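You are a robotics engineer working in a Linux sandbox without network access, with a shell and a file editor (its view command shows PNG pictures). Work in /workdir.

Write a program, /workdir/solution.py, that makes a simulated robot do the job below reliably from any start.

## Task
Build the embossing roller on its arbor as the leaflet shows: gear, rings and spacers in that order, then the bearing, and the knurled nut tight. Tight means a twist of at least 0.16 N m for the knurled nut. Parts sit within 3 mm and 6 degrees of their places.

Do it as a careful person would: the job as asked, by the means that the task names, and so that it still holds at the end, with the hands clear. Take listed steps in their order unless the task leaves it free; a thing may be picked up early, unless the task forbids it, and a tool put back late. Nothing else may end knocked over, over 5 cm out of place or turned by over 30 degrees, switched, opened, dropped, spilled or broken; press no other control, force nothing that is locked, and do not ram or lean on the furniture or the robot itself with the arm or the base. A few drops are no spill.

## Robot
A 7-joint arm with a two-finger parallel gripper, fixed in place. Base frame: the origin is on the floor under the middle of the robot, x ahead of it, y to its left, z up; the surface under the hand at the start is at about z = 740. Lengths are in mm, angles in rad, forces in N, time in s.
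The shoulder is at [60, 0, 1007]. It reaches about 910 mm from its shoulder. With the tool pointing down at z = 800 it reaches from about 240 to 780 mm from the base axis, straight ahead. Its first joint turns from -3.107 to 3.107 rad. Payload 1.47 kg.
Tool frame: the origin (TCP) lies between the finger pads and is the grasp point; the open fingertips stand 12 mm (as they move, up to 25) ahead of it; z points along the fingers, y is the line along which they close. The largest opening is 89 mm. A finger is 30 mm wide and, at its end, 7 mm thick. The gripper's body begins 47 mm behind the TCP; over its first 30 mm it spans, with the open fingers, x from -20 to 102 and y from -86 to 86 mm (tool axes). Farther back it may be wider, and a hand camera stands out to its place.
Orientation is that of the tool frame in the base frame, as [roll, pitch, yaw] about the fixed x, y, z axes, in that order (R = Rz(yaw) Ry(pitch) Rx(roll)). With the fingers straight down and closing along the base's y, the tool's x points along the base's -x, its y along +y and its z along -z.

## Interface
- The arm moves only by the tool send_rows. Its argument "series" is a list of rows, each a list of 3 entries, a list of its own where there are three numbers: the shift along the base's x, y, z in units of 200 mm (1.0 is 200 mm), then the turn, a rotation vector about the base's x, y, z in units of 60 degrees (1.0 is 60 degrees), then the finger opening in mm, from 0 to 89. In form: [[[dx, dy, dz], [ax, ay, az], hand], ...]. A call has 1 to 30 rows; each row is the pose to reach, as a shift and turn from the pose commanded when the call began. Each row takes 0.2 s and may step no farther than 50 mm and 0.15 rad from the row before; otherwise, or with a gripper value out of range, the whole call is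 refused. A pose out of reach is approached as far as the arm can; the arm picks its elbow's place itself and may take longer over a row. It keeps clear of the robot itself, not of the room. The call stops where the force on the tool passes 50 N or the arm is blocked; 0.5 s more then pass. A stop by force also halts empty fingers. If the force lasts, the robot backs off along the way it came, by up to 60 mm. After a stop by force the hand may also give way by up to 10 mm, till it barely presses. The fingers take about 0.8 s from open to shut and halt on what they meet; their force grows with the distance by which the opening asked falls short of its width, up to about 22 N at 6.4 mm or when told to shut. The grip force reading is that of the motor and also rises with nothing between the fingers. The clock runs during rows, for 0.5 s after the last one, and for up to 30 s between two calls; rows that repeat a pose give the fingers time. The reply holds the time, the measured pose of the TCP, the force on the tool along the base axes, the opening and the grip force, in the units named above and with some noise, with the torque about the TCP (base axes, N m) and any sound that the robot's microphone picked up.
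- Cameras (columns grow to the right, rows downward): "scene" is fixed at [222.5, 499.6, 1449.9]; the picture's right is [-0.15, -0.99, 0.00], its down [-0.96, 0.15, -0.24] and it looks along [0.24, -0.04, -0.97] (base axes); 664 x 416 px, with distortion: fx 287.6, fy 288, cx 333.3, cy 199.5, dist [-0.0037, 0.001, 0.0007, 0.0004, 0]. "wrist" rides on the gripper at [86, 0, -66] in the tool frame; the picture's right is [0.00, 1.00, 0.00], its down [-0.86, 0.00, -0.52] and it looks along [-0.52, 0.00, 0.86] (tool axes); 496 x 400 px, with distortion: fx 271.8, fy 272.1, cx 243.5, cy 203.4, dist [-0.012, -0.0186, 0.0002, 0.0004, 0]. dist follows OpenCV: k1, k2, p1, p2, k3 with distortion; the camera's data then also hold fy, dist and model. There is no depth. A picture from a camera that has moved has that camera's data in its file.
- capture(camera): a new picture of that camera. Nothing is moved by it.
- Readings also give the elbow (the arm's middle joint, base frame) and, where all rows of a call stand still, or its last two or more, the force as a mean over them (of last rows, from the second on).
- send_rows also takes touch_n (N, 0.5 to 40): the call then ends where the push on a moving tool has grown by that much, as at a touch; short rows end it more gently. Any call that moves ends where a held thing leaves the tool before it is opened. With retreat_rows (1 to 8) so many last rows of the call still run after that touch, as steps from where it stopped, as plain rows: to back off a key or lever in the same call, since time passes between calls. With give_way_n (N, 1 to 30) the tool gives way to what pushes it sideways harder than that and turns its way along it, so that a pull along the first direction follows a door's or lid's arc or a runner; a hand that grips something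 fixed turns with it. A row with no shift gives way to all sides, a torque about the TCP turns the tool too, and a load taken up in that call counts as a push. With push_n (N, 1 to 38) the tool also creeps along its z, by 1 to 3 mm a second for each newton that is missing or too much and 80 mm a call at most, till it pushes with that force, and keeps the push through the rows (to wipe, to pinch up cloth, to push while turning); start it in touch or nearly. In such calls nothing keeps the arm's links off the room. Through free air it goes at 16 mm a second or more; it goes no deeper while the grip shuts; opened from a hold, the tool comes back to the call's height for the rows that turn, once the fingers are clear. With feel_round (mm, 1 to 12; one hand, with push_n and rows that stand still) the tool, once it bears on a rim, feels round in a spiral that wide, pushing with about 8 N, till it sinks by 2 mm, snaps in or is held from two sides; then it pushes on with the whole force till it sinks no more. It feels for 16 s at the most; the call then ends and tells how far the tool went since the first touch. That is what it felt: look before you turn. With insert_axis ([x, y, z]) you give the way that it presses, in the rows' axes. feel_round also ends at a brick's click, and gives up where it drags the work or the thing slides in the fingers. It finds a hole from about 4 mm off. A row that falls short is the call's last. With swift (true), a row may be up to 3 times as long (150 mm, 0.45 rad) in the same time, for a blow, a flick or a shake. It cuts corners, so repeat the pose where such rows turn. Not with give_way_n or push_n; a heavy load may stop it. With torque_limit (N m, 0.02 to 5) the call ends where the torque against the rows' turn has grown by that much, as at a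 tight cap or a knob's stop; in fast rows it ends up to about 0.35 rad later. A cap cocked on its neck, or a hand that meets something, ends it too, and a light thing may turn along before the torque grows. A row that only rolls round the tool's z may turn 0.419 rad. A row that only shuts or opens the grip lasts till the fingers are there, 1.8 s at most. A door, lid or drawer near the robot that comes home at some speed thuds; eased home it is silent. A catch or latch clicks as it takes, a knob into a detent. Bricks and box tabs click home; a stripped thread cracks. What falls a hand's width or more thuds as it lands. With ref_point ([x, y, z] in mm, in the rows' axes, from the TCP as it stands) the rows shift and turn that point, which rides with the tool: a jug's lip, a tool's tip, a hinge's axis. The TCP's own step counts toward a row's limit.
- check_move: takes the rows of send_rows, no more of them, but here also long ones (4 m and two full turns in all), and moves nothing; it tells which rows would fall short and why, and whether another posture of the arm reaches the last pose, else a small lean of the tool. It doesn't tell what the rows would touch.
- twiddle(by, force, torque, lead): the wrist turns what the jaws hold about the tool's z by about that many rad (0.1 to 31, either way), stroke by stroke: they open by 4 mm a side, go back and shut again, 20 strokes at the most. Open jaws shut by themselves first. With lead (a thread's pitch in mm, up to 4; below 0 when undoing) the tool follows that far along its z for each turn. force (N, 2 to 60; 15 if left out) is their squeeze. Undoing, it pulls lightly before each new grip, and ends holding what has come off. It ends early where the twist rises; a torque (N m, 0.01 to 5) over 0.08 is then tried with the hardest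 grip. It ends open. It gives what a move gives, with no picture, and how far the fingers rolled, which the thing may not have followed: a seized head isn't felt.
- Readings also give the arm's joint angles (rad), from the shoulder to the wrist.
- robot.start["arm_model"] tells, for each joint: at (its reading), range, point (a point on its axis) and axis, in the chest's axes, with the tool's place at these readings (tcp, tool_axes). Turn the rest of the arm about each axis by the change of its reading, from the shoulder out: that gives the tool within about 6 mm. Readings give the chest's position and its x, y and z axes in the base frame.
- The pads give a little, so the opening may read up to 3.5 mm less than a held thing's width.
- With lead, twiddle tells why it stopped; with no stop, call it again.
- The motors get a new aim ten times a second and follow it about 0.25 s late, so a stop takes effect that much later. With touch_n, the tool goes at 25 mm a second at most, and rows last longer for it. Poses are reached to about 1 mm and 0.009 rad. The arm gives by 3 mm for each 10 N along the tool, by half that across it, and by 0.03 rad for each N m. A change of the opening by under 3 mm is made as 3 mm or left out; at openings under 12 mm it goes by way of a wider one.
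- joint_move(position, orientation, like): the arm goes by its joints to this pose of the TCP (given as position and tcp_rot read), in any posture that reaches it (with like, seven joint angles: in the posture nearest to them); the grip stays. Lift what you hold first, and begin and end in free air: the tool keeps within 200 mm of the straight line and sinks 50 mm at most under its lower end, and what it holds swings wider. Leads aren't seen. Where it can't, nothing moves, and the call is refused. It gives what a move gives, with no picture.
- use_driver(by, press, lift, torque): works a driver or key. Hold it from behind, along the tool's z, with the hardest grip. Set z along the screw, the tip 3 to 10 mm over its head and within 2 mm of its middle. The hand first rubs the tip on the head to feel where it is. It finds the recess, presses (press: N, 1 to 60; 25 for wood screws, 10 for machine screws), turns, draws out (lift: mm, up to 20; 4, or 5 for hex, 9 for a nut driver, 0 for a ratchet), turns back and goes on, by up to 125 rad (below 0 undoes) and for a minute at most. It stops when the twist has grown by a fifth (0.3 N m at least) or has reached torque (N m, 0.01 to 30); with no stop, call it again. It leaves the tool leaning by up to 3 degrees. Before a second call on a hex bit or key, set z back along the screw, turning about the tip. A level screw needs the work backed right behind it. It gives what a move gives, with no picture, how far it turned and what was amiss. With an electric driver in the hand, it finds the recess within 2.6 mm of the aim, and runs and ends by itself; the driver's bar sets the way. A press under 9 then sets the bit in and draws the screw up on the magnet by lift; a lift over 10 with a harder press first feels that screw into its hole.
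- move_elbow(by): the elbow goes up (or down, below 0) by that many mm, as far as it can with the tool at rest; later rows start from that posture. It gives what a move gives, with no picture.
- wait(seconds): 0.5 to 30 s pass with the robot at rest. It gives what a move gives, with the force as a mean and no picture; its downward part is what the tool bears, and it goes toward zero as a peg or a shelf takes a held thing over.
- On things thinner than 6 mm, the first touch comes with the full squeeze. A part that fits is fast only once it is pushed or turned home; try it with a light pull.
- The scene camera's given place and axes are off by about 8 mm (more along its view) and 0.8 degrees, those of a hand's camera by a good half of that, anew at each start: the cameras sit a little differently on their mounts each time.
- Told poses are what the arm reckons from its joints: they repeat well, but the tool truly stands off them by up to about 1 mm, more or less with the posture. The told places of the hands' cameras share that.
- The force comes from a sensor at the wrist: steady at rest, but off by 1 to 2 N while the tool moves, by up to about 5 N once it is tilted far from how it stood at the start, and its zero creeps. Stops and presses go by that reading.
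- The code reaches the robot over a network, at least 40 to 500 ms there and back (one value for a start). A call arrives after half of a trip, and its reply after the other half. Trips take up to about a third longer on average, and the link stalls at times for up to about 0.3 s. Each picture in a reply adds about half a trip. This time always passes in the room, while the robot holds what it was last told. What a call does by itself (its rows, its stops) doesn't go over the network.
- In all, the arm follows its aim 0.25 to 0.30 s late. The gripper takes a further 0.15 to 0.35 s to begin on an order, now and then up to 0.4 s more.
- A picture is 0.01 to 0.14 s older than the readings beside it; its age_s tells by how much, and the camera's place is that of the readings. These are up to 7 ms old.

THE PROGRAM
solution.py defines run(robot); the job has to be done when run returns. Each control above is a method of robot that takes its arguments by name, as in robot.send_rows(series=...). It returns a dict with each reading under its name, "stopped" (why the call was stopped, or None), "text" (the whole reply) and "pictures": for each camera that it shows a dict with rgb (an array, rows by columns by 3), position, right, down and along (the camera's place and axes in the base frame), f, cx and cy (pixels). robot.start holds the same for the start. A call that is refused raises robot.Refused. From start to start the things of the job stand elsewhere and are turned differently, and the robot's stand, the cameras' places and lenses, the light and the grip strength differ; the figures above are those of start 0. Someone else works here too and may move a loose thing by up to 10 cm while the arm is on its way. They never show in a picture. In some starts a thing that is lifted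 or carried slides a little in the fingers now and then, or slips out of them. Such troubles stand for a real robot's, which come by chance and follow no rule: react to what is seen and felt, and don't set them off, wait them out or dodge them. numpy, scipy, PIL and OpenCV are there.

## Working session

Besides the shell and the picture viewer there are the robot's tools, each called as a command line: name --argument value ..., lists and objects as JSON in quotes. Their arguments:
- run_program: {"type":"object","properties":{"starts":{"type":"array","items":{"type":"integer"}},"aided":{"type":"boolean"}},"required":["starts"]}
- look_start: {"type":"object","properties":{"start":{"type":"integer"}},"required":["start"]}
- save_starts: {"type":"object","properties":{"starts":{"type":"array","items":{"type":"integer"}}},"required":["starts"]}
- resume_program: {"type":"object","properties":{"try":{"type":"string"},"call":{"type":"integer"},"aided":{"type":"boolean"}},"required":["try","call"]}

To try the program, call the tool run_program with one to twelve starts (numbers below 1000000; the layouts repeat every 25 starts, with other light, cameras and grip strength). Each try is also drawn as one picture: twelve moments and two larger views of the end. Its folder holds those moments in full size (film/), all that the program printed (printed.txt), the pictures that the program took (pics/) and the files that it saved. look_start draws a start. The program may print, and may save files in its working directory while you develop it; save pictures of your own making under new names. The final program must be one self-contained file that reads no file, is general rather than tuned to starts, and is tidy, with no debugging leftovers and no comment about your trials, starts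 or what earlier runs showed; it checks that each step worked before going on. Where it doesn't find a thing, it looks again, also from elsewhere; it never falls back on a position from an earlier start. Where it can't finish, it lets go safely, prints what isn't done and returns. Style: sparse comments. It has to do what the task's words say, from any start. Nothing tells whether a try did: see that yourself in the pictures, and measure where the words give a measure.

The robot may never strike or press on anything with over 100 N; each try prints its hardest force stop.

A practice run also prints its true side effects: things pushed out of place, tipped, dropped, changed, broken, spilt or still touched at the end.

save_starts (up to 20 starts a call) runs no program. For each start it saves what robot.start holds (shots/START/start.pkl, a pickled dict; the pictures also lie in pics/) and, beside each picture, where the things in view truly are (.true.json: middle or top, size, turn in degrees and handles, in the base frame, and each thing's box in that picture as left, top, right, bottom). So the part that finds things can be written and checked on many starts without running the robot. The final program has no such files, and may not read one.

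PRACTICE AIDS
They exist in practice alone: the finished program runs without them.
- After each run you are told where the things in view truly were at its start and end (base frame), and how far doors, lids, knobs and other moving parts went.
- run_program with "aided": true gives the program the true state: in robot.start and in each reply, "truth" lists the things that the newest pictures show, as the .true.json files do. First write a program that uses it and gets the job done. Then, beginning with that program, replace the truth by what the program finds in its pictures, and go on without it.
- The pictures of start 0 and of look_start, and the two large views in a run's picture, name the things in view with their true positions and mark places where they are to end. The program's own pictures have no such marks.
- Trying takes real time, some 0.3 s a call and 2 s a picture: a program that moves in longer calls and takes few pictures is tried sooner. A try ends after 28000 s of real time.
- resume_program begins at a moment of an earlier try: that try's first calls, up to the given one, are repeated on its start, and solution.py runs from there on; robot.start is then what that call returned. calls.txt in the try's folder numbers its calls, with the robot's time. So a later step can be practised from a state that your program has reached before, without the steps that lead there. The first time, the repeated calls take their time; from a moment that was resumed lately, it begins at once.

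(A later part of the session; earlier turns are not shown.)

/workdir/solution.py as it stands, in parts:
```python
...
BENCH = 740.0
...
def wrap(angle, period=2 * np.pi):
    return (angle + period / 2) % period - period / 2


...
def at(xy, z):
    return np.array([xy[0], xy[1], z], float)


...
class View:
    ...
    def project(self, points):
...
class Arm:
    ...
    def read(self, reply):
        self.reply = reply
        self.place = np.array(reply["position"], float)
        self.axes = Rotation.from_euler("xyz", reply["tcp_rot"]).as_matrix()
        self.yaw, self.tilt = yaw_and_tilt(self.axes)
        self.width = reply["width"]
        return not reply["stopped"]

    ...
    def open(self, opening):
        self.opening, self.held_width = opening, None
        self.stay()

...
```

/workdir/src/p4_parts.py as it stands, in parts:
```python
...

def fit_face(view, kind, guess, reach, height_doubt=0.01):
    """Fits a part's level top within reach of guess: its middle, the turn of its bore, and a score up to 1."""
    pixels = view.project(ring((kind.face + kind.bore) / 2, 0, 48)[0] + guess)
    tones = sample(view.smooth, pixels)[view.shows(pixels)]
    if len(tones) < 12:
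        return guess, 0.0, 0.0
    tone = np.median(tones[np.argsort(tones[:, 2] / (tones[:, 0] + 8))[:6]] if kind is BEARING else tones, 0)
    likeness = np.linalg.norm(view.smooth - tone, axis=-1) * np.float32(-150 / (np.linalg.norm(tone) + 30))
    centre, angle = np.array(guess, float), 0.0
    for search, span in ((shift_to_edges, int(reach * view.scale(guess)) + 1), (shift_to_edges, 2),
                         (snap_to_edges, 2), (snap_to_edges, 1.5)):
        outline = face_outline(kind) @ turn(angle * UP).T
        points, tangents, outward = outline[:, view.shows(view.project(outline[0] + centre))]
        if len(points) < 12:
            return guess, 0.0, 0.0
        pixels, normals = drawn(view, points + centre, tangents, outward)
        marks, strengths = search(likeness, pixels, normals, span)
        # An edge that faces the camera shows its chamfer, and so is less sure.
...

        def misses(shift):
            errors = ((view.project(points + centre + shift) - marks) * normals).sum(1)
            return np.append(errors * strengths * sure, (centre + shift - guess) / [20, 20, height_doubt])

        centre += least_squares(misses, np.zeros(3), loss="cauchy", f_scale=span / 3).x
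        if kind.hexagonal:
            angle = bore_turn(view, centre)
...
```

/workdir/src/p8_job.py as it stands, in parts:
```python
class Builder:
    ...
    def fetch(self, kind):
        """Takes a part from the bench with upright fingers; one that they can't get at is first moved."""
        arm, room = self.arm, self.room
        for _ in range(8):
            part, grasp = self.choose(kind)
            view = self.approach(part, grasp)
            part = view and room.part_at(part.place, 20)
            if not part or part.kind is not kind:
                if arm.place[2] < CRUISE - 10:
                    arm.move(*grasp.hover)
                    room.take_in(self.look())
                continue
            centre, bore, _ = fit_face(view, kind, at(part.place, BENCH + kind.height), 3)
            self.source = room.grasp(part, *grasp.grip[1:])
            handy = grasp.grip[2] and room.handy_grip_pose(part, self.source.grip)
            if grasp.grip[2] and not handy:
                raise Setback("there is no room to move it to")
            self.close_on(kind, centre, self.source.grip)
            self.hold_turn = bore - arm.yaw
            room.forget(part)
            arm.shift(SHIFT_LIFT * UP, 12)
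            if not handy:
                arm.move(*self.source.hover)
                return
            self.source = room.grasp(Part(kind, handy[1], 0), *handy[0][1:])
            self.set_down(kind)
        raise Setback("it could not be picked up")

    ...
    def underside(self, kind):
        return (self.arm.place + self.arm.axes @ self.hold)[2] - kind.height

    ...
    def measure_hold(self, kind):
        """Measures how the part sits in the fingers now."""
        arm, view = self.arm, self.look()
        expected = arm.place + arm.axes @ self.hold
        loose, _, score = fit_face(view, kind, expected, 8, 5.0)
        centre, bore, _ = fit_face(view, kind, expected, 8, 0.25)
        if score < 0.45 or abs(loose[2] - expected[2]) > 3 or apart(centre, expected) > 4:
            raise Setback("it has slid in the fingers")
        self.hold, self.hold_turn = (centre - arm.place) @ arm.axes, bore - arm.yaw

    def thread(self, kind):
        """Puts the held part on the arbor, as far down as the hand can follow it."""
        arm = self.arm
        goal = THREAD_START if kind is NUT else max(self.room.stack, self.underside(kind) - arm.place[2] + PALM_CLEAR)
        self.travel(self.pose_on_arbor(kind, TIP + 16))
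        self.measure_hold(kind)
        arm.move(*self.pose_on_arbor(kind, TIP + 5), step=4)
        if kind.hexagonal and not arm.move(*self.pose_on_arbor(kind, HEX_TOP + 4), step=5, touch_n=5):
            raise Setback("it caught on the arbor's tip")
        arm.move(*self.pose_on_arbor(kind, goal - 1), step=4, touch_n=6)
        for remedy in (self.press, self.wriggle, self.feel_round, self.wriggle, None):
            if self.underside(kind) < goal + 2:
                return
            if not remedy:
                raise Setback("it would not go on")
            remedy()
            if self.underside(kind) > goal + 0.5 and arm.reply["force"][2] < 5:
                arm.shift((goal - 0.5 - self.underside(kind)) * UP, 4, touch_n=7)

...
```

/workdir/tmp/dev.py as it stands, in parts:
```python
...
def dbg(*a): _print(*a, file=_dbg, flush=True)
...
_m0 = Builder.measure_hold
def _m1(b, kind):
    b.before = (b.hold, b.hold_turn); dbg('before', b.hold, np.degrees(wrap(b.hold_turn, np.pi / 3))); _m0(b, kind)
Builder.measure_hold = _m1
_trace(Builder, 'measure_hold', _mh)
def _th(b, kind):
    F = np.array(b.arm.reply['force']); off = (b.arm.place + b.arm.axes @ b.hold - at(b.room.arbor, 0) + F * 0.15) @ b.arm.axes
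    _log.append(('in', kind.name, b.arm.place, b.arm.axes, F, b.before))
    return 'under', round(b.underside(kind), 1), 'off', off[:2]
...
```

```bash
cd /workdir; ls runs/009_start2; head -c 14000 runs/009_start2/dbg.txt
```

```text
calls.txt
dbg.txt
film
film.png
log.pkl
pics
printed.txt
solution.py
find_arbor ()
   1 joint 0  t3 [ 421.9  321.3 1060.1] [0.73 0.54] F [0.2, 0.3, -0.3] w 88.7 q [0.02 0.01 0.61] 
   2 capture 0
   3 joint 0  t5 [ 459.8  352.  1059.6] [0.72 0.  ] F [0.1, 0.0, -0.3] w 88.7 q [ 0.02 -0.01  1.4 ] 
   4 send_ 17  t9 [460.4 352.1 985.6] [-1.48  0.  ] F [-0.1, 0.2, 0.4] w 88.7 q [-0.11  0.02  1.2 ] 
   5 capture 1
   6 send_ 9  t12 [460.2 351.6 945.1] [-0.38 -0.  ] F [0.1, -0.2, -0.1] w 88.7 q [-0.    0.    1.09] 
   7 capture 2
   8 send_ 9  t14 [459.6 352.  984.3] [ 0.72 -0.  ] F [-0.1, 0.0, -0.5] w 88.7 q [ 0.11 -0.02  1.2 ] 
   9 capture 3
   10 send_ 9  t17 [460.  352.6 945.5] [ 1.82 -0.01] F [0.1, -0.1, 0.1] w 88.7 q [ 0.14 -0.04  1.1 ] 
   11 capture 4
   12 send_ 9  t19 [460.3 351.6 944.9] [2.92 0.  ] F [-0.2, 0.4, -0.4] w 88.7 q [ 0.26 -0.06  1.1 ] 
   13 capture 5
   14 send_ 17  t24 [460.  352.2 986.2] [0.72 0.01] F [0.0, 0.2, -0.4] w 88.7 q [ 0.09 -0.02  1.19] 
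 -> find_arbor None (array([459.41, 349.72,   1.56]), array([ 0.91, -0.25, -4.44]), array([-3.95, -3.02, -0.97]))
survey (((-300 0) (0 0) (300 0)))
   15 send_ 1  t27 [460.  352.1 986. ] [0.72 0.01] F [0.1, 0.4, -0.3] w 88.7 q [ 0.09 -0.02  1.19] 
   16 send_ 2  t28 [ 460.1  352.1 1059.4] [0.72 0.  ] F [0.3, -0.1, -0.6] w 88.7 q [ 0.1  -0.02  1.41] 
   17 joint 0  t30 [ 417.5   43.8 1059.9] [0.13 0.54] F [0.4, 0.0, -0.3] w 88.7 q [0.   0.   0.78] 
   18 capture 6
   19 joint 0  t32 [ 429.1  323.8 1060. ] [0.72 0.54] F [0.3, 0.6, -0.4] w 88.7 q [ 0.   -0.01  0.61] 
   20 capture 7
   21 joint 0  t34 [ 375.4  510.7 1059.7] [1.02 0.54] F [0.3, -0.1, -0.1] w 88.7 q [ 0.16 -0.01  0.61] 
   22 capture 8
 -> survey None (array([675.41, 517.72,   4.89]), 12, '(drive gear@[571.1 238.2]/0.79 brass dot ring@[377.5 480.9]/0.82 ball bearing@[290.7 396. ]/1.04 red spacer@[582.3 450.9]/1.00 black spacer@[354.5 310.1]/1.17 steel quilting ring@[464.  483.8]/0.93 black spacer@[423.1 171.3]/0.78 brass dot ring@[481.6 -37.3]/0.65 steel quilting ring@[322.5 214.5]/0.60 knurled nut@[672.2 229.6]/0.57 red spacer@[580.  136.3]/0.57 blued wave ring@[562.1 627.6]/0.60)')
fit (drive gear)
choose (drive gear)
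 -> choose (drive gear@[571.1 238.2]/0.79 G([571. 238. 764.] sw0.00 tilt0 room32)) 
approach (drive gear@[571.1 238.2]/0.79 G([571. 238. 764.] sw0.00 tilt0 room32))
   23 joint 0  t36 [ 567.8  235.3 1060.1] [0.44 0.  ] F [-0.4, -0.4, 0.1] w 88.7 q [-0.01  0.01  1.44] 
   24 send_ 3  t38 [570.9 239.2 965.4] [ 0.43 -0.  ] F [0.3, 0.2, -0.5] w 70.7 q [-0.    0.    1.19] 
   25 capture 9
   26 send_ 6  t40 [570.4 239.4 801.5] [ 0.44 -0.  ] F [-0.2, 0.4, -0.3] w 70.7 q [ 0.01 -0.01  0.79] 
   27 capture 10
 -> approach view 
close_on (drive gear [570.7  238.77 752.  ] ([570.7  238.76 763.73] 0.44 0))
   28 send_ 2  t42 [570.3 238.3 780.5] [0.44 0.  ] F [0.0, 0.2, 0.0] w 70.7 q [ 0.01 -0.01  0.74] 
   29 send_ 4 {'touch_n': 5} t43 [571.1 239.6 763.6] [0.44 0.  ] F [0.1, 0.2, 0.1] w 70.7 q [ 0.01 -0.01  0.7 ] 
   30 send_ 1  t45 [571.3 239.6 764. ] [0.44 0.  ] F [0.2, 0.2, 0.0] w 58.0 q [ 0.01 -0.01  0.7 ] 
 -> close_on None (array([-0.92,  0.  , 12.  ]), 58.0)
   31 send_ 3  t46 [570.7 239.3 795.5] [0.44 0.  ] F [0.2, 0.3, -0.4] w 58.0 q [ 0.01 -0.01  0.77] 
   32 send_ 5  t48 [570.9 238.6 965.7] [0.44 0.  ] F [0.4, -0.3, -0.6] w 58.0 q [ 0.02 -0.01  1.19] 
thread (drive gear)
   33 send_ 4  t49 [460.2 350.4 966.7] [ 0.57 -0.  ] F [0.2, 0.1, -0.3] w 58.0 q [ 0.15 -0.04  1.15] 
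measure_hold (drive gear)
before [-0.92  0.   12.  ] -3.0497098607883584
   34 capture 11
 -> measure_hold None (array([-0.97, -0.29, 11.97]), np.float64(-2.69240941915279))
   35 send_ 3  t51 [460.7 349.8 954.5] [ 0.57 -0.  ] F [0.4, -0.1, -0.4] w 58.0 q [ 0.15 -0.03  1.12] 
   36 send_ 6 {'touch_n': 5} t53 [460.3 350.7 925. ] [ 0.57 -0.  ] F [0.0, 0.1, -0.3] w 58.0 q [ 0.15 -0.04  1.04] 
   37 send_ 11 {'touch_n': 6} t54 [460.5 350.5 919.4] [ 0.57 -0.  ] F [0.3, -0.1, 0.0] w 58.0 q [ 0.15 -0.04  1.03] ["stopped in row 4: the force on the tool changed by as much as was asked; the commanded pose now lies on the row's line, as far along as the tool got"]
   38 wait 0 {'seconds': 0.5} t55 [460.5 350.7 919.5] [ 0.57 -0.  ] F [0.5, 0.0, -0.1] w 58.0 q [ 0.15 -0.04  1.03] 
press ()
   39 send_ 3 {'push_n': 8, 'give_way_n': 2} t56 [459.9 350.1 918.1] [0.56 0.  ] F [0.6, 0.6, 1.5] w 58.0 q [ 0.15 -0.04  1.02] 
   40 send_ 9 {'touch_n': 7} t59 [459.9 350.  879.5] [0.57 0.  ] F [0.0, 0.4, -0.1] w 58.0 q [ 0.15 -0.05  0.92] 
 -> thread None ('under', np.float64(855.5), 'off', array([ 1.38, -3.48]))
   41 send_ 1  t60 [459.9 350.  879.5] [0.57 0.  ] F [0.1, 0.2, -0.3] w 70.7 q [ 0.15 -0.05  0.92] 
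look_at_stack (drive gear)
   42 send_ 3  t61 [460.4 350.2 919.2] [0.57 0.  ] F [0.0, 0.3, 0.0] w 70.7 q [ 0.15 -0.04  1.02] 
   43 send_ 2  t62 [459.9 350.5 965.3] [0.56 0.  ] F [0.1, 0.3, -0.3] w 70.7 q [ 0.16 -0.04  1.14] 
   44 send_ 1  t63 [459.3 349.5 966.9] [ 0.57 -0.  ] F [0.2, 0.1, 0.0] w 70.7 q [ 0.15 -0.04  1.16] 
   45 capture 14
 -> look_at_stack True 0.23293579
fit (brass dot ring)
choose (brass dot ring)
 -> choose (brass dot ring@[377.5 480.9]/0.82 G([378. 481. 764.] sw-0.20 tilt0 room22)) 
approach (brass dot ring@[377.5 480.9]/0.82 G([378. 481. 764.] sw-0.20 tilt0 room22))
   46 send_ 4  t65 [377.5 481.  965.9] [ 0.78 -0.  ] F [0.4, 0.2, 0.0] w 68.0 q [ 0.28 -0.11  1.22] 
   47 capture 15
   48 send_ 6  t67 [377.2 479.9 802.3] [0.79 0.  ] F [0.6, 0.4, 0.3] w 68.0 q [ 0.24 -0.18  0.81] 
   49 capture 16
 -> approach view 
close_on (brass dot ring [376.96 479.15 754.  ] ([376.96 479.16 764.11] 0.79 0))
   50 send_ 2  t68 [377.  478.9 782. ] [0.79 0.  ] F [0.0, 0.3, -0.2] w 68.0 q [ 0.24 -0.19  0.77] 
   51 send_ 4 {'touch_n': 5} t70 [377.  478.7 763.2] [0.79 0.  ] F [-0.1, 0.5, -0.3] w 68.0 q [ 0.23 -0.2   0.73] 
   52 send_ 1  t72 [377.  478.7 763.3] [0.79 0.  ] F [0.1, 0.3, 0.0] w 55.6 q [ 0.23 -0.2   0.73] 
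 -> close_on None (array([ 0.28, -0.  ,  9.3 ]), 55.6)
   53 send_ 3  t73 [376.7 478.3 796. ] [0.79 0.  ] F [0.1, 0.5, -2.5] w 55.6 q [ 0.24 -0.18  0.8 ] 
   54 send_ 5  t75 [376.9 479.5 965.7] [ 0.79 -0.  ] F [0.0, 0.1, -3.1] w 55.6 q [ 0.29 -0.11  1.21] 
thread (brass dot ring)
   55 send_ 4  t76 [459.9 349.6 966. ] [0.88 0.01] F [0.2, 0.2, -2.7] w 55.6 q [ 0.22 -0.05  1.14] 
measure_hold (brass dot ring)
before [ 0.28 -0.    9.3 ] -21.180725219852487
   56 capture 17
 -> measure_hold None (array([ 1.09, -0.48,  9.  ]), np.float64(-20.8024817228255))
   57 send_ 4  t78 [458.7 348.6 952.7] [ 0.88 -0.  ] F [0.0, 0.3, -2.1] w 55.6 q [ 0.22 -0.04  1.11] 
   58 send_ 6 {'touch_n': 5} t80 [459.1 348.8 924.4] [ 0.89 -0.  ] F [0.3, 0.4, -2.6] w 55.6 q [ 0.22 -0.07  1.04] 
   59 send_ 11 {'touch_n': 6} t82 [459.4 348.5 883.2] [0.88 0.  ] F [0.1, 0.2, -2.9] w 55.6 q [ 0.21 -0.07  0.93] 
 -> thread None ('under', np.float64(860.2), 'off', array([ 1.94, -1.12]))
   60 send_ 1  t84 [459.2 348.7 883.2] [0.88 0.  ] F [0.0, 0.3, -0.3] w 69.2 q [ 0.21 -0.07  0.93] 
look_at_stack (brass dot ring)
   61 send_ 3  t85 [458.9 348.3 923.5] [0.88 0.  ] F [0.2, 0.3, -0.4] w 69.2 q [ 0.22 -0.06  1.03] 
   62 send_ 2  t86 [459.1 348.6 965.3] [0.88 0.  ] F [0.1, 0.1, -0.5] w 69.2 q [ 0.22 -0.05  1.14] 
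   63 send_ 1  t87 [458.9 349.6 965.8] [0.88 0.  ] F [0.0, 0.1, 0.0] w 69.2 q [ 0.23 -0.05  1.15] 
   64 capture 20
 -> look_at_stack True (np.float64(0.7404101770240943), array([ 0.05, -0.2 ]))
fit (black spacer)
choose (black spacer)
 -> choose (black spacer@[354.5 310.1]/1.17 G([354. 310. 766.] sw0.30 tilt0 room19)) 
approach (black spacer@[354.5 310.1]/1.17 G([354. 310. 766.] sw0.30 tilt0 room19))
   65 send_ 3  t89 [356.1 310.4 967.5] [ 1.11 -0.  ] F [0.0, 0.2, -0.1] w 57.1 q [0.27 0.04 1.09] 
   66 capture 21
   67 send_ 6  t91 [353.2 309.6 802.8] [ 1.12 -0.  ] F [0.0, 0.3, -0.4] w 57.1 q [ 0.28 -0.08  0.6 ] 
   68 capture 22
 -> approach view 
close_on (black spacer [354.84 309.24 749.  ] ([354.85 309.25 765.94] 1.11 0))
   69 send_ 2  t93 [355.2 309.4 779.5] [1.11 0.01] F [0.1, 0.4, -0.1] w 57.1 q [ 0.26 -0.11  0.53] 
   70 send_ 3 {'touch_n': 5} t94 [355.7 309.  766. ] [1.11 0.  ] F [0.1, 0.0, 0.3] w 57.1 q [ 0.25 -0.13  0.49] 
   71 send_ 1  t96 [355.4 309.5 766.4] [1.11 0.  ] F [0.0, 0.1, -0.2] w 43.5 q [ 0.26 -0.13  0.49] 
 -> close_on None (array([-0.52, -0.  , 17.4 ]), 43.5)
   72 send_ 3  t98 [355.2 309.5 797. ] [1.11 0.  ] F [-0.1, 0.1, -0.7] w 43.5 q [ 0.28 -0.08  0.58] 
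   73 send_ 5  t99 [354.4 308.7 965.8] [1.11 0.  ] F [0.0, 0.2, -0.4] w 43.5 q [0.29 0.05 1.08] 
thread (black spacer)
   74 send_ 4  t101 [459.3 350.5 969.7] [ 0.66 -0.  ] F [0.0, 0.2, -0.6] w 43.5 q [ 0.26 -0.05  1.16] 
measure_hold (black spacer)
before [-0.52 -0.   17.4 ] -8.151378891690113
   75 capture 23
 -> measure_hold None (array([ 0.02,  0.02, 16.08]), np.float64(-8.722833626019861))
   76 send_ 4  t103 [459.3 349.3 955.6] [ 0.67 -0.  ] F [0.2, 0.1, -0.2] w 43.5 q [ 0.26 -0.07  1.12] 
   77 send_ 6 {'touch_n': 5} t105 [459.7 349.8 926.1] [0.67 0.  ] F [0.2, 0.0, -0.5] w 43.5 q [ 0.19 -0.05  1.04] 
   78 send_ 12 {'touch_n': 6} t108 [459.7 350.  882.7] [0.67 0.  ] F [2.8, 1.0, 1.1] w 43.5 q [ 0.19 -0.07  0.93] 
 -> thread None ('under', np.float64(857.6), 'off', array([ 2.61, -3.05]))
   79 send_ 1  t109 [458.9 349.8 881.5] [0.67 0.  ] F [0.4, 0.1, -0.1] w 56.8 q [ 0.19 -0.07  0.93] 
look_at_stack (black spacer)
   80 send_ 3  t111 [459.8 349.8 921.5] [0.67 0.  ] F [0.0, 0.0, -0.2] w 56.8 q [ 0.19 -0.05  1.03] 
   81 send_ 2  t112 [459.8 349.5 965.5] [0.67 0.  ] F [0.2, 0.2, -0.3] w 56.8 q [ 0.2  -0.04  1.14] 
   82 send_ 1  t113 [459.6 350.3 966.3] [ 0.67 -0.  ] F [0.3, 0.0, -0.4] w 56.8 q [ 0.2  -0.05  1.15] 
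   83 capture 26
 -> look_at_stack True (np.float64(0.8569450452923774), array([ 0.09, -0.15]))
fit (steel quilting ring)
choose (steel quilting ring)
 -> choose (steel quilting ring@[463.4 482.3]/2.11 G([463. 482. 764.] sw0.00 tilt0 room34)) 
approach (steel quilting ring@[463.4 482.3]/2.11 G([463. 482. 764.] sw0.00 tilt0 room34))
   84 send_ 4  t115 [463.8 482.1 967.2] [0.87 0.  ] F [0.0, 0.2, -0.4] w 68.9 q [ 0.26 -0.14  1.32] 
   85 capture 27
   86 send_ 6  t118 [462.6 481.4 801.7] [ 0.87 -0.01] F [0.0, 0.1, -0.3] w 68.9 q [ 0.23 -0.2   0.94] 
   87 capture 28
 -> approach view 
close_on (steel quilting ring [462.87 482.7  754.  ] ([462.86 482.68 764.11] 0.87 0))
   88 send_ 2  t119 [463.3 482.7 781.8] [0.88 0.  ] F [0.2, 0.0, -0.3] w 68.9 q [ 0.23 -0.21  0.89] 
   89 send_ 4 {'touch_n': 5} t121 [462.1 483.9 763.7] [0.87 0.  ] F [0.5, 0.1, -0.3] w 68.9 q [ 0.22 -0.21  0.86] 
   90 send_ 1  t123 [462.3 483.7 763.9] [0.87 0.  ] F [0.5, 0.4, 0.1] w 55.6 q [ 0.22 -0.21  0.86] 
 -> close_on None (array([-0.41,  0.  ,  9.9 ]), 55.6)
   91 send_ 3  t124 [462.9 483.6 795.8] [0.87 0.  ] F [0.1, 0.1, -2.6] w 55.6 q [ 0.23 -0.2   0.93] 
   92 send_ 5  t126 [461.7 482.9 965.5] [ 0.88 -0.  ] F [0.1, -0.3, -2.7] w 55.6 q [ 0.27 -0.15  1.32] 
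thread (steel quilting ring)
   93 send_ 4  t128 [460.1 349.6 965.5] [0.95 0.  ] F [-0.1, 0.0, -3.0] w 55.6 q [ 0.26 -0.05  1.15] 
measure_hold (steel quilting ring)
before [-0.41  0.    9.9 ] -25.16229462624458
   94 capture 29
 -> measure_hold None (array([0.39, 0.4 , 8.64]), np.float64(-25.829896266459286))
   95 send_ 3  t129 [459.6 349.7 954.2] [0.97 0.  ] F [-0.1, 0.0, -2.4] w 55.6 q [ 0.26 -0.07  1.11] 
   96 send_ 7 {'touch_n': 5} t131 [459.  349.7 923.7] [0.97 0.  ] F [0.1, 0.2, -2.6] w 55.6 q [ 0.26 -0.08  1.03] 
   97 send_ 11 {'touch_n': 6} t134 [459.6 349.5 882.1] [ 0.97 -0.  ] F [3.0, 1.1, -1.9] w 55.6 q [ 0.25 -0.09  0.93] 
 -> thread None ('under', np.float64(859.5), 'off', array([-1.06,  1.31]))
   98 send_ 1  t135 [458.5 349.4 882.1] [ 0.98 -0.  ] F [0.5, 0.2, -0.2] w 69.2 q [ 0.26 -0.09  0.93] 
look_at_stack (steel quilting ring)
   99 send_ 3  t136 [458.6 349.5 922.1] [ 0.98 -0.  ] F [0.0, 0.1, -0.8] w 69.2 q [ 0.26 -0.07  1.03] 
   100 send_ 2  t137 [458.5 349.6 966. ] [ 0.98 -0.01] F [0.3, 0.0, -0.9] w 69.2 q [ 0.27 -0.06  1.16] 
   101 send_ 1  t138 [459.7 349.3 966.4] [0.98 0.  ] F [0.2, 0.1, -0.6] w 69.2 q [ 0.27 -0.06  1.15] 
   102 capture 32
 -> look_at_stack True (np.float64(0.7770492964320713), array([-0.44, -0.38]))
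fit (red spacer)
choose (red spacer)
 -> choose (red spacer@[581.6 451. ]/0.95 G([582. 451. 766.] sw0.00 tilt0 room21)) 
approach (red spacer@[581.6 451. ]/0.95 G([582. 451. 766.] sw0.00 tilt0 room21))
   103 send_ 3  t139 [543.6 418.9 965.5] [0.71 0.  ] F [0.1, 0.2, 0.7] w 57.1 q [ 0.21 -0.13  1.35] 
   104 capture 33
   105 send_ 6  t142 [581.5 450.6 804.6] [0.7 0. ] F [0.3, 0.1, -0.6] w 57.1 q [ 0.18 -0.17  1.13] 
   106 capture 34
 -> approach view 
close_on (red spacer [581.25 451.44 749.  ] ([581.25 451.44 765.94] 0.71 0))
   107 send_ 2  t144 [580.2 451.7 777.1] [ 0.71 -0.  ] F [0.4, -0.1, -0.5] w 57.1 q [ 0.18 -0.17  1.08] 
   108 send_ 3 {'touch_n': 5} t146 [582.6 451.9 766.9] [0.71 0.  ] F [0.3, 0.2, -0.2] w 57.1 q [ 0.18 -0.17  1.07] 
   109 send_ 1  t147 [582.3 451.9 767. ] [ 0.71 -0.  ] F [0.3, 0.3, -0.7] w 44.0 q [ 0.18 -0.17  1.07] 
 -> close_on None (array([-1.08, -0.  , 18.  ]), 44.0)
   110 send_ 3  t149 [581.5 451.7 798.8] [ 0.71 -0.  ] F [0.3, 0.4, -0.6] w 44.0 q [ 0.18 -0.17  1.12] 
   111 send_ 5  t150 [544.2 418.7 966. ] [ 0.71 -0.  ] F [0.2, 0.4, -0.4] w 44.0 q [ 0.21 -0.13  1.35] 
thread (red spacer)
   112 send_ 4  t152 [460.1 349.6 969.2] [0.31 0.01] F [0.4, 0.2, -0.3] w 44.0 q [ 0.18 -0.04  1.15] 
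measure_hold (red spacer)
before [-1.08 -0.   18.  ] 11.715251294328462
   113 capture 35
 -> measure_hold None (array([-0.5 ,  0.04, 17.1 ]), np.float64(11.971091539666551))
   114 send_ 4  t154 [460.7 350.5 956.5] [ 0.31 -0.  ] F [0.3, -0.2, -0.2] w 44.0 q [ 0.18 -0.04  1.13] 
   115 send_ 6 {'touch_n': 5} t155 [459.6 349.4 927.1] [ 0.31 -0.  ] F [0.2, 0.4, -0.7] w 44.0 q [ 0.18 -0.05  1.05] 
   116 send_ 12 {'touch_n': 6} t158 [459.3 350.  882.2] [0.3 0. ] F [0.3, 0.3, -0.3] w 44.0 q [ 0.17 -0.07  0.92] 
 -> thread None ('under', np.float64(856.1), 'off', array([2.18, 1.12]))
   117 send_ 1  t160 [459.3 350.  882.3] [0.
```

```bash
cd /workdir; tail -n 45 runs/009_start2/dbg.txt | cut -c1-330; grep -n "press\|wriggle\|feel_round\|!!\|look_at_stack \(True\|False\)" runs/009_start2/dbg.txt | cut -c1-200
```

```text
look_at_stack (ball bearing)
   249 send_ 3  t348 [459.6 350.1 963.1] [0.72 0.01] F [0.3, 0.4, -0.8] w 44.9 q [ 0.37 -0.1   1.13] 
   250 send_ 1  t348 [459.2 349.7 966.2] [0.72 0.  ] F [0.3, 0.1, -0.5] w 44.9 q [ 0.38 -0.09  1.15] 
   251 capture 76
 -> look_at_stack True (np.float64(0.9798282224397407), array([0.5 , 0.32]))
fit (knurled nut)
choose (knurled nut)
 -> choose (knurled nut@[673.3 229.1]/1.12 G([673. 229. 767.] sw0.00 tilt0 room26)) 
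approach (knurled nut@[673.3 229.1]/1.12 G([673. 229. 767.] sw0.00 tilt0 room26))
   252 send_ 7  t351 [673.3 228.3 966.2] [0.35 0.  ] F [0.2, 0.5, -0.1] w 48.8 q [ 0.19 -0.12  1.39] 
   253 capture 77
   254 send_ 6  t353 [673.5 230.1 804.3] [ 0.36 -0.  ] F [0.2, 0.4, -0.8] w 48.8 q [ 0.17 -0.15  1.02] 
   255 capture 78
 -> approach view 
close_on (knurled nut [672.22 228.31 754.  ] ([672.23 228.33 766.76] 0.36 0))
   256 send_ 2  t354 [672.5 228.  784.8] [ 0.35 -0.  ] F [0.1, 0.4, 0.0] w 48.8 q [ 0.17 -0.15  0.97] 
   257 send_ 4 {'touch_n': 5} t357 [671.1 227.2 766.9] [0.35 0.  ] F [0.0, 0.3, -0.6] w 48.8 q [ 0.16 -0.15  0.92] 
   258 send_ 1  t359 [671.1 227.5 767.1] [0.35 0.  ] F [-0.1, 0.5, -0.6] w 35.5 q [ 0.16 -0.15  0.92] 
 -> close_on None (array([ 1.27, -0.  , 13.11]), 35.5)
   259 send_ 3  t360 [671.1 227.6 798.9] [0.35 0.  ] F [-0.2, 0.2, -1.4] w 35.5 q [ 0.17 -0.14  0.98] 
   260 send_ 5  t362 [672.2 228.2 966.1] [0.36 0.  ] F [0.2, 0.3, -1.3] w 35.5 q [ 0.18 -0.12  1.38] 
thread (knurled nut)
   261 send_ 7  t364 [458.2 349.2 968.6] [ 0.71 -0.01] F [0.1, 0.4, -1.4] w 35.5 q [ 0.36 -0.08  1.17] 
measure_hold (knurled nut)
before [ 1.27 -0.   13.11] -20.283162207760427
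   262 capture 79
 -> measure_hold None (array([ 2.79, -0.42, 11.83]), np.float64(19.208609321154356))
   263 send_ 3  t365 [458.4 348.  957.1] [0.72 0.01] F [0.2, 0.3, -1.3] w 35.5 q [ 0.35 -0.09  1.11] 
   264 send_ 4 {'touch_n': 6} t367 [457.8 347.9 945.8] [0.72 0.  ] F [0.0, 0.6, -0.2] w 35.5 q [ 0.35 -0.09  1.09] ["stopped in row 4: the force on the tool changed by as much as was asked; the commanded pose now lies on the row's line, as far along as the tool got"]
   265 wait 0 {'seconds': 0.5} t368 [457.8 347.9 945.8] [0.72 0.  ] F [0.3, 2.7, -0.8] w 35.5 q [ 0.35 -0.09  1.09] 
 -> thread None ('under', np.float64(920.0), 'off', array([1.63, 0.16]))
tighten ()
   266 twidd 0 {'by': 31, 'force': 15, 'torque': 0.25, 'lead': 1.5} t433 [459.9 349.4 942.6] [-1.9   0.01] F [0.0, 0.7, -0.1] w 54.1 q [ 0.09 -0.02  1.1 ] ['fingers rolled: 18.326', 'strokes: 7']
   267 twidd 0 {'by': 31, 'force': 15, 'torque': 0.25, 'lead': 1.5} t496 [460.1 349.5 939.4] [-1.9 -0. ] F [0.0, 0.7, -0.2] w 54.1 q [ 0.08 -0.01  1.07] ['fingers rolled: 15.708', 'strokes: 6']
   268 twidd 0 {'by': 31, 'force': 15, 'torque': 0.25, 'lead': 1.5} t533 [460.2 349.5 938.6] [1.65 0.01] F [0.1, 0.5, -0.5] w 54.1 q [ 0.43 -0.11  1.07] ['fingers rolled: 3.595', 'strokes: 4', 'stopped: the twist at the wrist rose to the torque asked for']
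   269 twidd 0 {'by': 1, 'force': 15, 'torque': 0.25, 'lead': 1.5} t546 [460.1 349.2 938.7] [1.56 0.01] F [0.0, 0.4, -0.3] w 54.1 q [ 0.42 -0.1   1.07] ['fingers rolled: 0.017', 'strokes: 2', 'stopped: the twist at the wrist rose to the torque asked for']
   270 send_ 1  t547 [460.1 349.2 938.7] [1.56 0.01] F [-0.1, 0.5, -0.4] w 48.8 q [ 0.42 -0.1   1.07] 
look_at_stack (knurled nut)
   271 send_ 2  t548 [460.1 349.4 966.2] [1.56 0.01] F [0.1, 0.7, -0.8] w 48.8 q [ 0.42 -0.09  1.14] 
   272 send_ 1  t549 [460.1 349.5 966.2] [1.56 0.  ] F [0.1, 0.4, -0.8] w 48.8 q [ 0.42 -0.1   1.15] 
   273 capture 82
 -> look_at_stack True (np.float64(0.7869637494391584), array([ 0.14, -1.51]))
!! The roller is built and its nut is tight.
   274 send_ 3  t550 [ 459.3  349.4 1059.4] [1.56 0.  ] F [0.2, 0.6, -0.9] w 48.8 q [ 0.43 -0.08  1.41] 
real 663 cpu 16
54:press ()
64: -> look_at_stack True 0.23293579
97: -> look_at_stack True (np.float64(0.7404101770240943), array([ 0.05, -0.2 ]))
130: -> look_at_stack True (np.float64(0.8569450452923774), array([ 0.09, -0.15]))
163: -> look_at_stack True (np.float64(0.7770492964320713), array([-0.44, -0.38]))
196: -> look_at_stack True (np.float64(0.8805680926889182), array([0.35, 0.3 ]))
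250: -> look_at_stack True (np.float64(0.6861268705216008), array([0.01, 0.35]))
283: -> look_at_stack True (np.float64(0.6018398838043213), array([ 0.64, -0.23]))
316: -> look_at_stack True (np.float64(0.7651442772225489), array([-0.43,  0.01]))
349: -> look_at_stack True (np.float64(0.820895725800321), array([-0.24,  0.05]))
382: -> look_at_stack True (np.float64(0.9250561225633679), array([-0.3 ,  0.32]))
407:press ()
409:wriggle ()
411:feel_round ()
412:   246 send_ 2 {'push_n': 8, 'feel_round': 4} t344 [459.5 349.9 923. ] [0.72 0.01] F [-0.3, -0.7, 1.7] w 32.0 q [ 0.37 -0.13  1.03] ['the tool went since the first touch: [0.3, 0.7, -2.4]', 'stopp
420: -> look_at_stack True (np.float64(0.9798282224397407), array([0.5 , 0.32]))
457: -> look_at_stack True (np.float64(0.7869637494391584), array([ 0.14, -1.51]))
458:!! The roller is built and its nut is tight.
```

View /workdir/runs/009_start2/film.png

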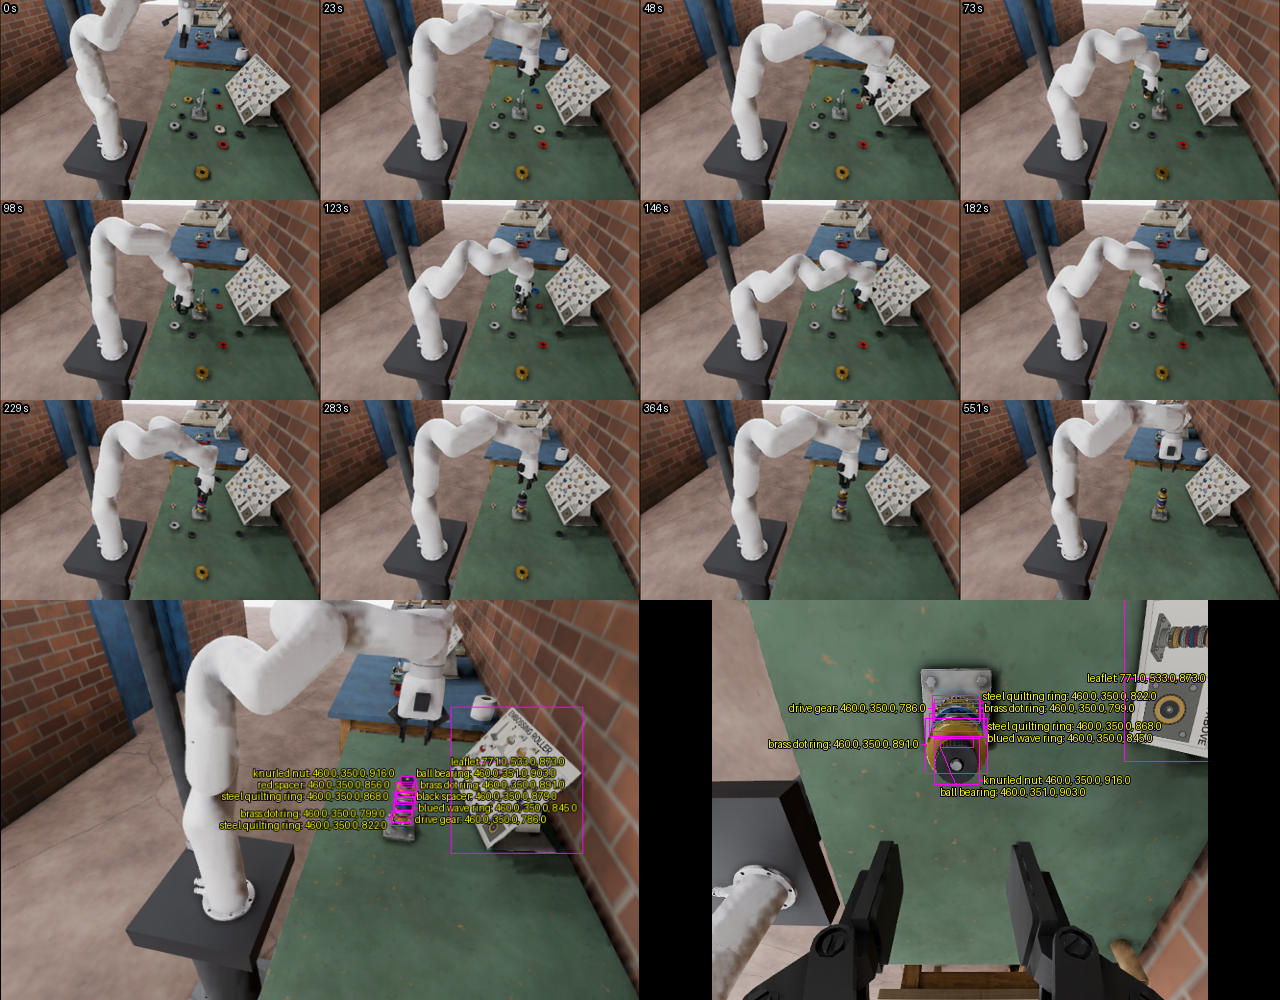

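```bash
cd /workdir; sed -n 196,250p runs/009_start2/dbg.txt | cut -c1-250; sed -n 398,416p runs/009_start2/dbg.txt | cut -c1-420; cat tmp/lib.py
```

```text
 -> look_at_stack True (np.float64(0.8805680926889182), array([0.35, 0.3 ]))
fit (blued wave ring)
choose (blued wave ring)
 -> choose (blued wave ring@[562.1 627.6]/0.60 G([562. 627. 769.] sw0.00 tilt0.5 room32)) 
approach (blued wave ring@[562.1 627.6]/0.60 G([562. 627. 769.] sw0.00 tilt0.5 room32))
   122 send_ 10  t166 [536.1 595.4 966.2] [0.9 0.5] F [0.0, 0.6, 0.1] w 68.9 q [ 0.26 -0.25  0.72] 
   123 capture 39
   124 send_ 6  t168 [562.  626.8 807.6] [0.9 0.5] F [0.2, 0.2, -0.5] w 68.9 q [ 0.21 -0.28  0.55] 
   125 capture 40
 -> approach view 
close_on (blued wave ring [561.99 627.35 754.  ] ([561.58 626.83 768.6 ] 0.9 0.5))
   126 send_ 2  t170 [561.4 627.2 786.6] [0.89 0.5 ] F [0.1, 0.7, -0.5] w 68.9 q [ 0.19 -0.29  0.53] 
   127 send_ 4 {'touch_n': 5} t172 [560.9 626.2 767.6] [0.9 0.5] F [0.3, 0.1, -0.4] w 68.9 q [ 0.19 -0.29  0.49] 
   128 send_ 1  t174 [561.2 626.2 768.1] [0.9 0.5] F [0.4, 0.3, -0.5] w 55.6 q [ 0.2  -0.29  0.49] 
 -> close_on None (array([-5.55, -0.  , 13.04]), 55.6)
   129 send_ 3  t175 [561.2 626.5 799.8] [0.9 0.5] F [0.4, 0.3, -2.5] w 55.6 q [ 0.2  -0.28  0.54] 
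set_down (blued wave ring)
   130 send_ 6  t177 [477.2 523.  800.7] [0.9  0.51] F [0.1, 0.6, -2.8] w 55.6 q [ 0.13 -0.35  0.14] 
   131 send_ 8 {'touch_n': 4} t179 [477.1 523.6 767.8] [0.9  0.51] F [0.5, 0.6, -2.1] w 55.6 q [ 0.09 -0.36  0.08] ["stopped in row 8: the force on the tool changed by as much as was asked; the commanded pose now lies on the row's line, as far along 
   132 wait 0 {'seconds': 0.5} t180 [476.9 523.7 768. ] [0.9 0.5] F [0.0, 1.1, -1.0] w 55.6 q [ 0.09 -0.36  0.09] 
   133 send_ 1  t182 [477.2 523.4 768. ] [0.9 0.5] F [0.5, 0.4, -0.4] w 75.1 q [ 0.09 -0.36  0.09] 
   134 send_ 2  t183 [476.1 523.4 806.6] [0.9 0.5] F [0.3, -0.2, -0.8] w 75.1 q [ 0.15 -0.34  0.17] 
   135 send_ 5  t185 [452.6 491.4 965.9] [0.9 0.5] F [0.3, 0.2, -0.5] w 75.1 q [ 0.33 -0.16  0.46] 
choose (blued wave ring)
 -> choose (blued wave ring@[477.8 524.8]/0.50 G([478. 525. 764.] sw0.00 tilt0 room46)) 
approach (blued wave ring@[477.8 524.8]/0.50 G([478. 525. 764.] sw0.00 tilt0 room46))
   136 send_ 6  t187 [462. 505. 966.] [0.9 0. ] F [0.1, 0.2, -0.8] w 69.2 q [ 0.31 -0.2   1.37] 
   137 capture 41
   138 send_ 6  t189 [477.7 525.9 803.1] [ 0.9 -0. ] F [0.5, 0.2, -0.2] w 69.2 q [ 0.27 -0.24  1.07] 
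   139 capture 42
 -> approach view 
close_on (blued wave ring [477.39 525.23 754.  ] ([477.4  525.27 764.11] 0.9 0))
   140 send_ 2  t190 [477.  524.6 781. ] [ 0.9 -0. ] F [0.6, 0.1, -0.2] w 69.2 q [ 0.27 -0.25  1.03] 
   141 send_ 4 {'touch_n': 5} t192 [477.8 525.7 764.4] [0.9 0. ] F [0.3, 0.2, -0.3] w 69.2 q [ 0.26 -0.26  0.99] 
   142 send_ 1  t194 [477.8 525.6 764.3] [0.9 0. ] F [0.4, 0.4, 0.1] w 55.6 q [ 0.26 -0.26  0.99] 
 -> close_on None (array([-0.59, -0.  , 10.3 ]), 55.6)
   143 send_ 3  t195 [477.4 525.  795.7] [0.89 0.  ] F [0.1, 0.3, -2.9] w 55.6 q [ 0.27 -0.25  1.05] 
   144 send_ 5  t196 [461.5 505.8 966.7] [0.9  0.01] F [0.4, 0.3, -2.7] w 55.6 q [ 0.31 -0.19  1.36] 
thread (blued wave ring)
   145 send_ 4  t198 [460.6 349.7 965.9] [ 0.67 -0.01] F [0.1, 0.3, -2.5] w 55.6 q [ 0.26 -0.06  1.16] 
measure_hold (blued wave ring)
before [-0.59 -0.   10.3 ] -8.469969734450073
   146 capture 43
 -> measure_hold None (array([ 1.76, -0.05,  8.12]), np.float64(-9.007082468658231))
   147 send_ 4  t200 [457.8 349.4 953.5] [0.67 0.  ] F [0.4, 0.4, -2.5] w 55.6 q [ 0.26 -0.06  1.11] 
   148 send_ 7 {'touch_n': 5} t202 [458.4 348.4 922.6] [0.68 0.  ] F [0.1, 0.2, -2.8] w 55.6 q [ 0.26 -0.07  1.03] 
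   149 send_ 11 {'touch_n': 6} t204 [459.  349.3 881.5] [0.67 0.  ] F [3.2, 2.2, -1.6] w 55.6 q [ 0.26 -0.1   0.92] 
 -> thread None ('under', np.float64(859.4), 'off', array([5.29, 1.47]))
   150 send_ 1  t206 [458.2 348.9 881. ] [0.67 0.  ] F [0.1, 0.3, -0.3] w 69.2 q [ 0.26 -0.09  0.92] 
look_at_stack (blued wave ring)
   151 send_ 3  t207 [457.4 348.3 921.7] [0.67 0.01] F [0.2, 0.3, -0.4] w 69.2 q [ 0.26 -0.07  1.02] 
   152 send_ 2  t208 [457.4 348.3 965.5] [0.67 0.  ] F [0.4, 0.2, -0.6] w 69.2 q [ 0.27 -0.06  1.14] 
   153 send_ 1  t209 [459.9 350.3 965.4] [ 0.67 -0.  ] F [0.4, 0.2, -0.3] w 69.2 q [ 0.27 -0.06  1.15] 
   154 capture 46
 -> look_at_stack True (np.float64(0.6861268705216008), array([0.01, 0.35]))
   239 send_ 5  t320 [291.2 394.8 965.9] [ 1.04 -0.  ] F [0.2, 0.0, -0.7] w 31.6 q [0.53 0.02 1.1 ] 
thread (ball bearing)
   240 send_ 5  t321 [459.2 349.4 969. ] [0.72 0.  ] F [-0.1, 0.1, -0.9] w 31.6 q [ 0.38 -0.08  1.16] 
measure_hold (ball bearing)
before [-0.17 -0.   17.7 ] 0.2984365089941456
   241 capture 73
 -> measure_hold None (array([ 1.43, -0.03, 15.58]), np.float64(18.91851439984729))
   242 send_ 4  t323 [459.2 349.2 956.7] [0.72 0.  ] F [0.2, 0.3, -0.8] w 31.6 q [ 0.38 -0.09  1.12] 
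   243 send_ 9 {'touch_n': 6} t325 [459.2 349.  925.6] [0.72 0.  ] F [1.6, 0.3, 3.0] w 31.6 q [ 0.37 -0.11  1.04] 
press ()
   244 send_ 3 {'push_n': 8, 'give_way_n': 2} t326 [459.2 349.1 925.6] [0.72 0.  ] F [-0.4, -1.3, 8.2] w 31.6 q [ 0.37 -0.11  1.04] 
wriggle ()
   245 send_ 8 {'push_n': 7, 'give_way_n': 2} t329 [459.2 349.  925.6] [0.72 0.  ] F [0.3, 0.3, 6.4] w 31.6 q [ 0.37 -0.11  1.04] 
feel_round ()
   246 send_ 2 {'push_n': 8, 'feel_round': 4} t344 [459.5 349.9 923. ] [0.72 0.01] F [-0.3, -0.7, 1.7] w 32.0 q [ 0.37 -0.13  1.03] ['the tool went since the first touch: [0.3, 0.7, -2.4]', 'stopped in row 2: it sank and bears again, or is held from two sides; the commanded pose is now the measured one']
   247 wait 0 {'seconds': 0.5} t345 [459.5 350.  923. ] [0.72 0.01] F [-0.4, -0.9, 0.0] w 32.0 q [ 0.37 -0.13  1.03] 
 -> thread None ('under', np.float64(897.4), 'off', array([ 8.01, 14.27]))
   248 send_ 1  t346 [459.5 350.  922.9] [0.72 0.01] F [-0.2, -0.1, -0.4] w 44.9 q [ 0.37 -0.13  1.03] 
look_at_stack (ball bearing)
import glob,sys
sys.path.insert(0,'/workdir/tmp')
from geo import start,truth,mont,pickle,json
exec(''.join(open(f).read() for f in sorted(glob.glob('/workdir/src/p*.py'))))
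np.set_printoptions(precision=2,suppress=True,linewidth=200)
KINDS={k.name:k for k in LEAFLET_ORDER}
mo=pickle.load(open('/workdir/tmp/mo.pkl','rb'))
def logs():
    for k in (0,2,4,5,7,8,10,21,23,24):
        yield k,pickle.load(open(f'/workdir/runs/00{7 if k==2 else 8}_start{k}/log.pkl','rb'))
def overlay(pic,px,mk,w,half=55,z=3):
    c=px[:48].mean(0).round().astype(int);im=cv2.copyMakeBorder(pic['rgb'],half,half,half,half,0)[c[1]:c[1]+2*half,c[0]:c[0]+2*half]
    im=cv2.resize(im,None,fx=z,fy=z,interpolation=cv2.INTER_CUBIC)
    for p,m,ww in zip(px,mk,w):
        q=((p-c+half+.5)*z-.5).round().astype(int);cv2.circle(im,tuple(map(int,q)),1,(0,255,0) if ww>.3 else (255,0,255),-1)
    return im
def masked(pic,rep,k):
    v=View(pic,mo[k][1]);pl=np.array(rep['position']);ax=Rotation.from_euler('xyz',rep['tcp_rot']).as_matrix()
    for b in finger_bodies(rep['width']): v.hide(b@ax.T+pl)
    ar=mo[k][0]
    v.hide(np.vstack([ring(13,z)[0] for z in (BENCH,850,TIP)])+at(ar,0))
    v.hide(box((-55,-45,BENCH),(55,45,PLATE_TOP))@turn(ar[2]*UP).T+at(ar,0))
    return v
```

```bash
cd /workdir; python - <<'E'
import re
p='src/p4_parts.py';s=open(p).read()
s=s.replace("def fit_face(view, kind, guess, reach, height_doubt=0.01):","def fit_face(view, kind, guess, reach, free_height=False):")
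s=s.replace("""        def misses(shift):
            errors = ((view.project(points + centre + shift) - marks) * normals).sum(1)
            return np.append(errors * strengths * sure, (centre + shift - guess) / [20, 20, height_doubt])

        centre += least_squares(misses, np.zeros(3), loss="cauchy", f_scale=span / 3).x
""","""        def misses(shift):
            errors = ((view.project(points + centre + shift * free) - marks) * normals).sum(1)
            return np.append(errors * strengths * sure, (centre + shift - guess) / [20, 20, 5])

        centre += least_squares(misses, np.zeros(3), loss="cauchy", f_scale=span / 3).x * free
""")
s=s.replace("centre, angle = np.array(guess, float), 0.0\n","centre, angle, free = np.array(guess, float), 0.0, np.array([1, 1, free_height])\n")
open(p,'w').write(s)
p='src/p8_job.py';s=open(p).read()
s=s.replace("""        loose, _, score = fit_face(view, kind, expected, 8, 5.0)
        centre, bore, _ = fit_face(view, kind, expected, 8, 0.25)
""","""        loose, _, score = fit_face(view, kind, expected, 8, free_height=True)
        centre, bore, _ = fit_face(view, kind, expected, 8)
        self.measured = (loose - expected, score)
""")
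s=s.replace("abs(loose[2] - expected[2]) > 3 or","abs(loose[2] - expected[2] - 1) > 3 or")
s=s.replace("if self.underside(kind) < goal + 2:","if self.underside(kind) < goal + 2.5:")
s=s.replace("centre, bore, _ = fit_face(view, kind, at(part.place, BENCH + kind.height), 3)","centre, bore, _ = fit_face(view, kind, at(part.place, BENCH + kind.height), 3)")
open(p,'w').write(s)
p='tmp/dev.py';s=open(p).read()
s=s.replace("""dbg('before', b.hold, np.degrees(wrap(b.hold_turn, np.pi / 3))); _m0(b, kind)""","""dbg('before', b.hold, np.degrees(wrap(b.hold_turn, np.pi / 3)))
    try: _m0(b, kind)
    finally: dbg('loose', kind.name, b.measured[0] @ b.arm.axes, round(b.measured[1], 2))""")
s=s.replace("off = (b.arm.place + b.arm.axes @ b.hold - at(b.room.arbor, 0) + F * 0.15) @ b.arm.axes","off = at(b.arm.place + b.arm.axes @ b.hold - at(b.room.arbor, 0) + F * 0.15, 0) @ b.arm.axes")
open(p,'w').write(s)
E
cat src/p*.py tmp/dev.py > solution.py; python -c "import solution" ; rm -f dbg.txt
```

```text
(no output)
```

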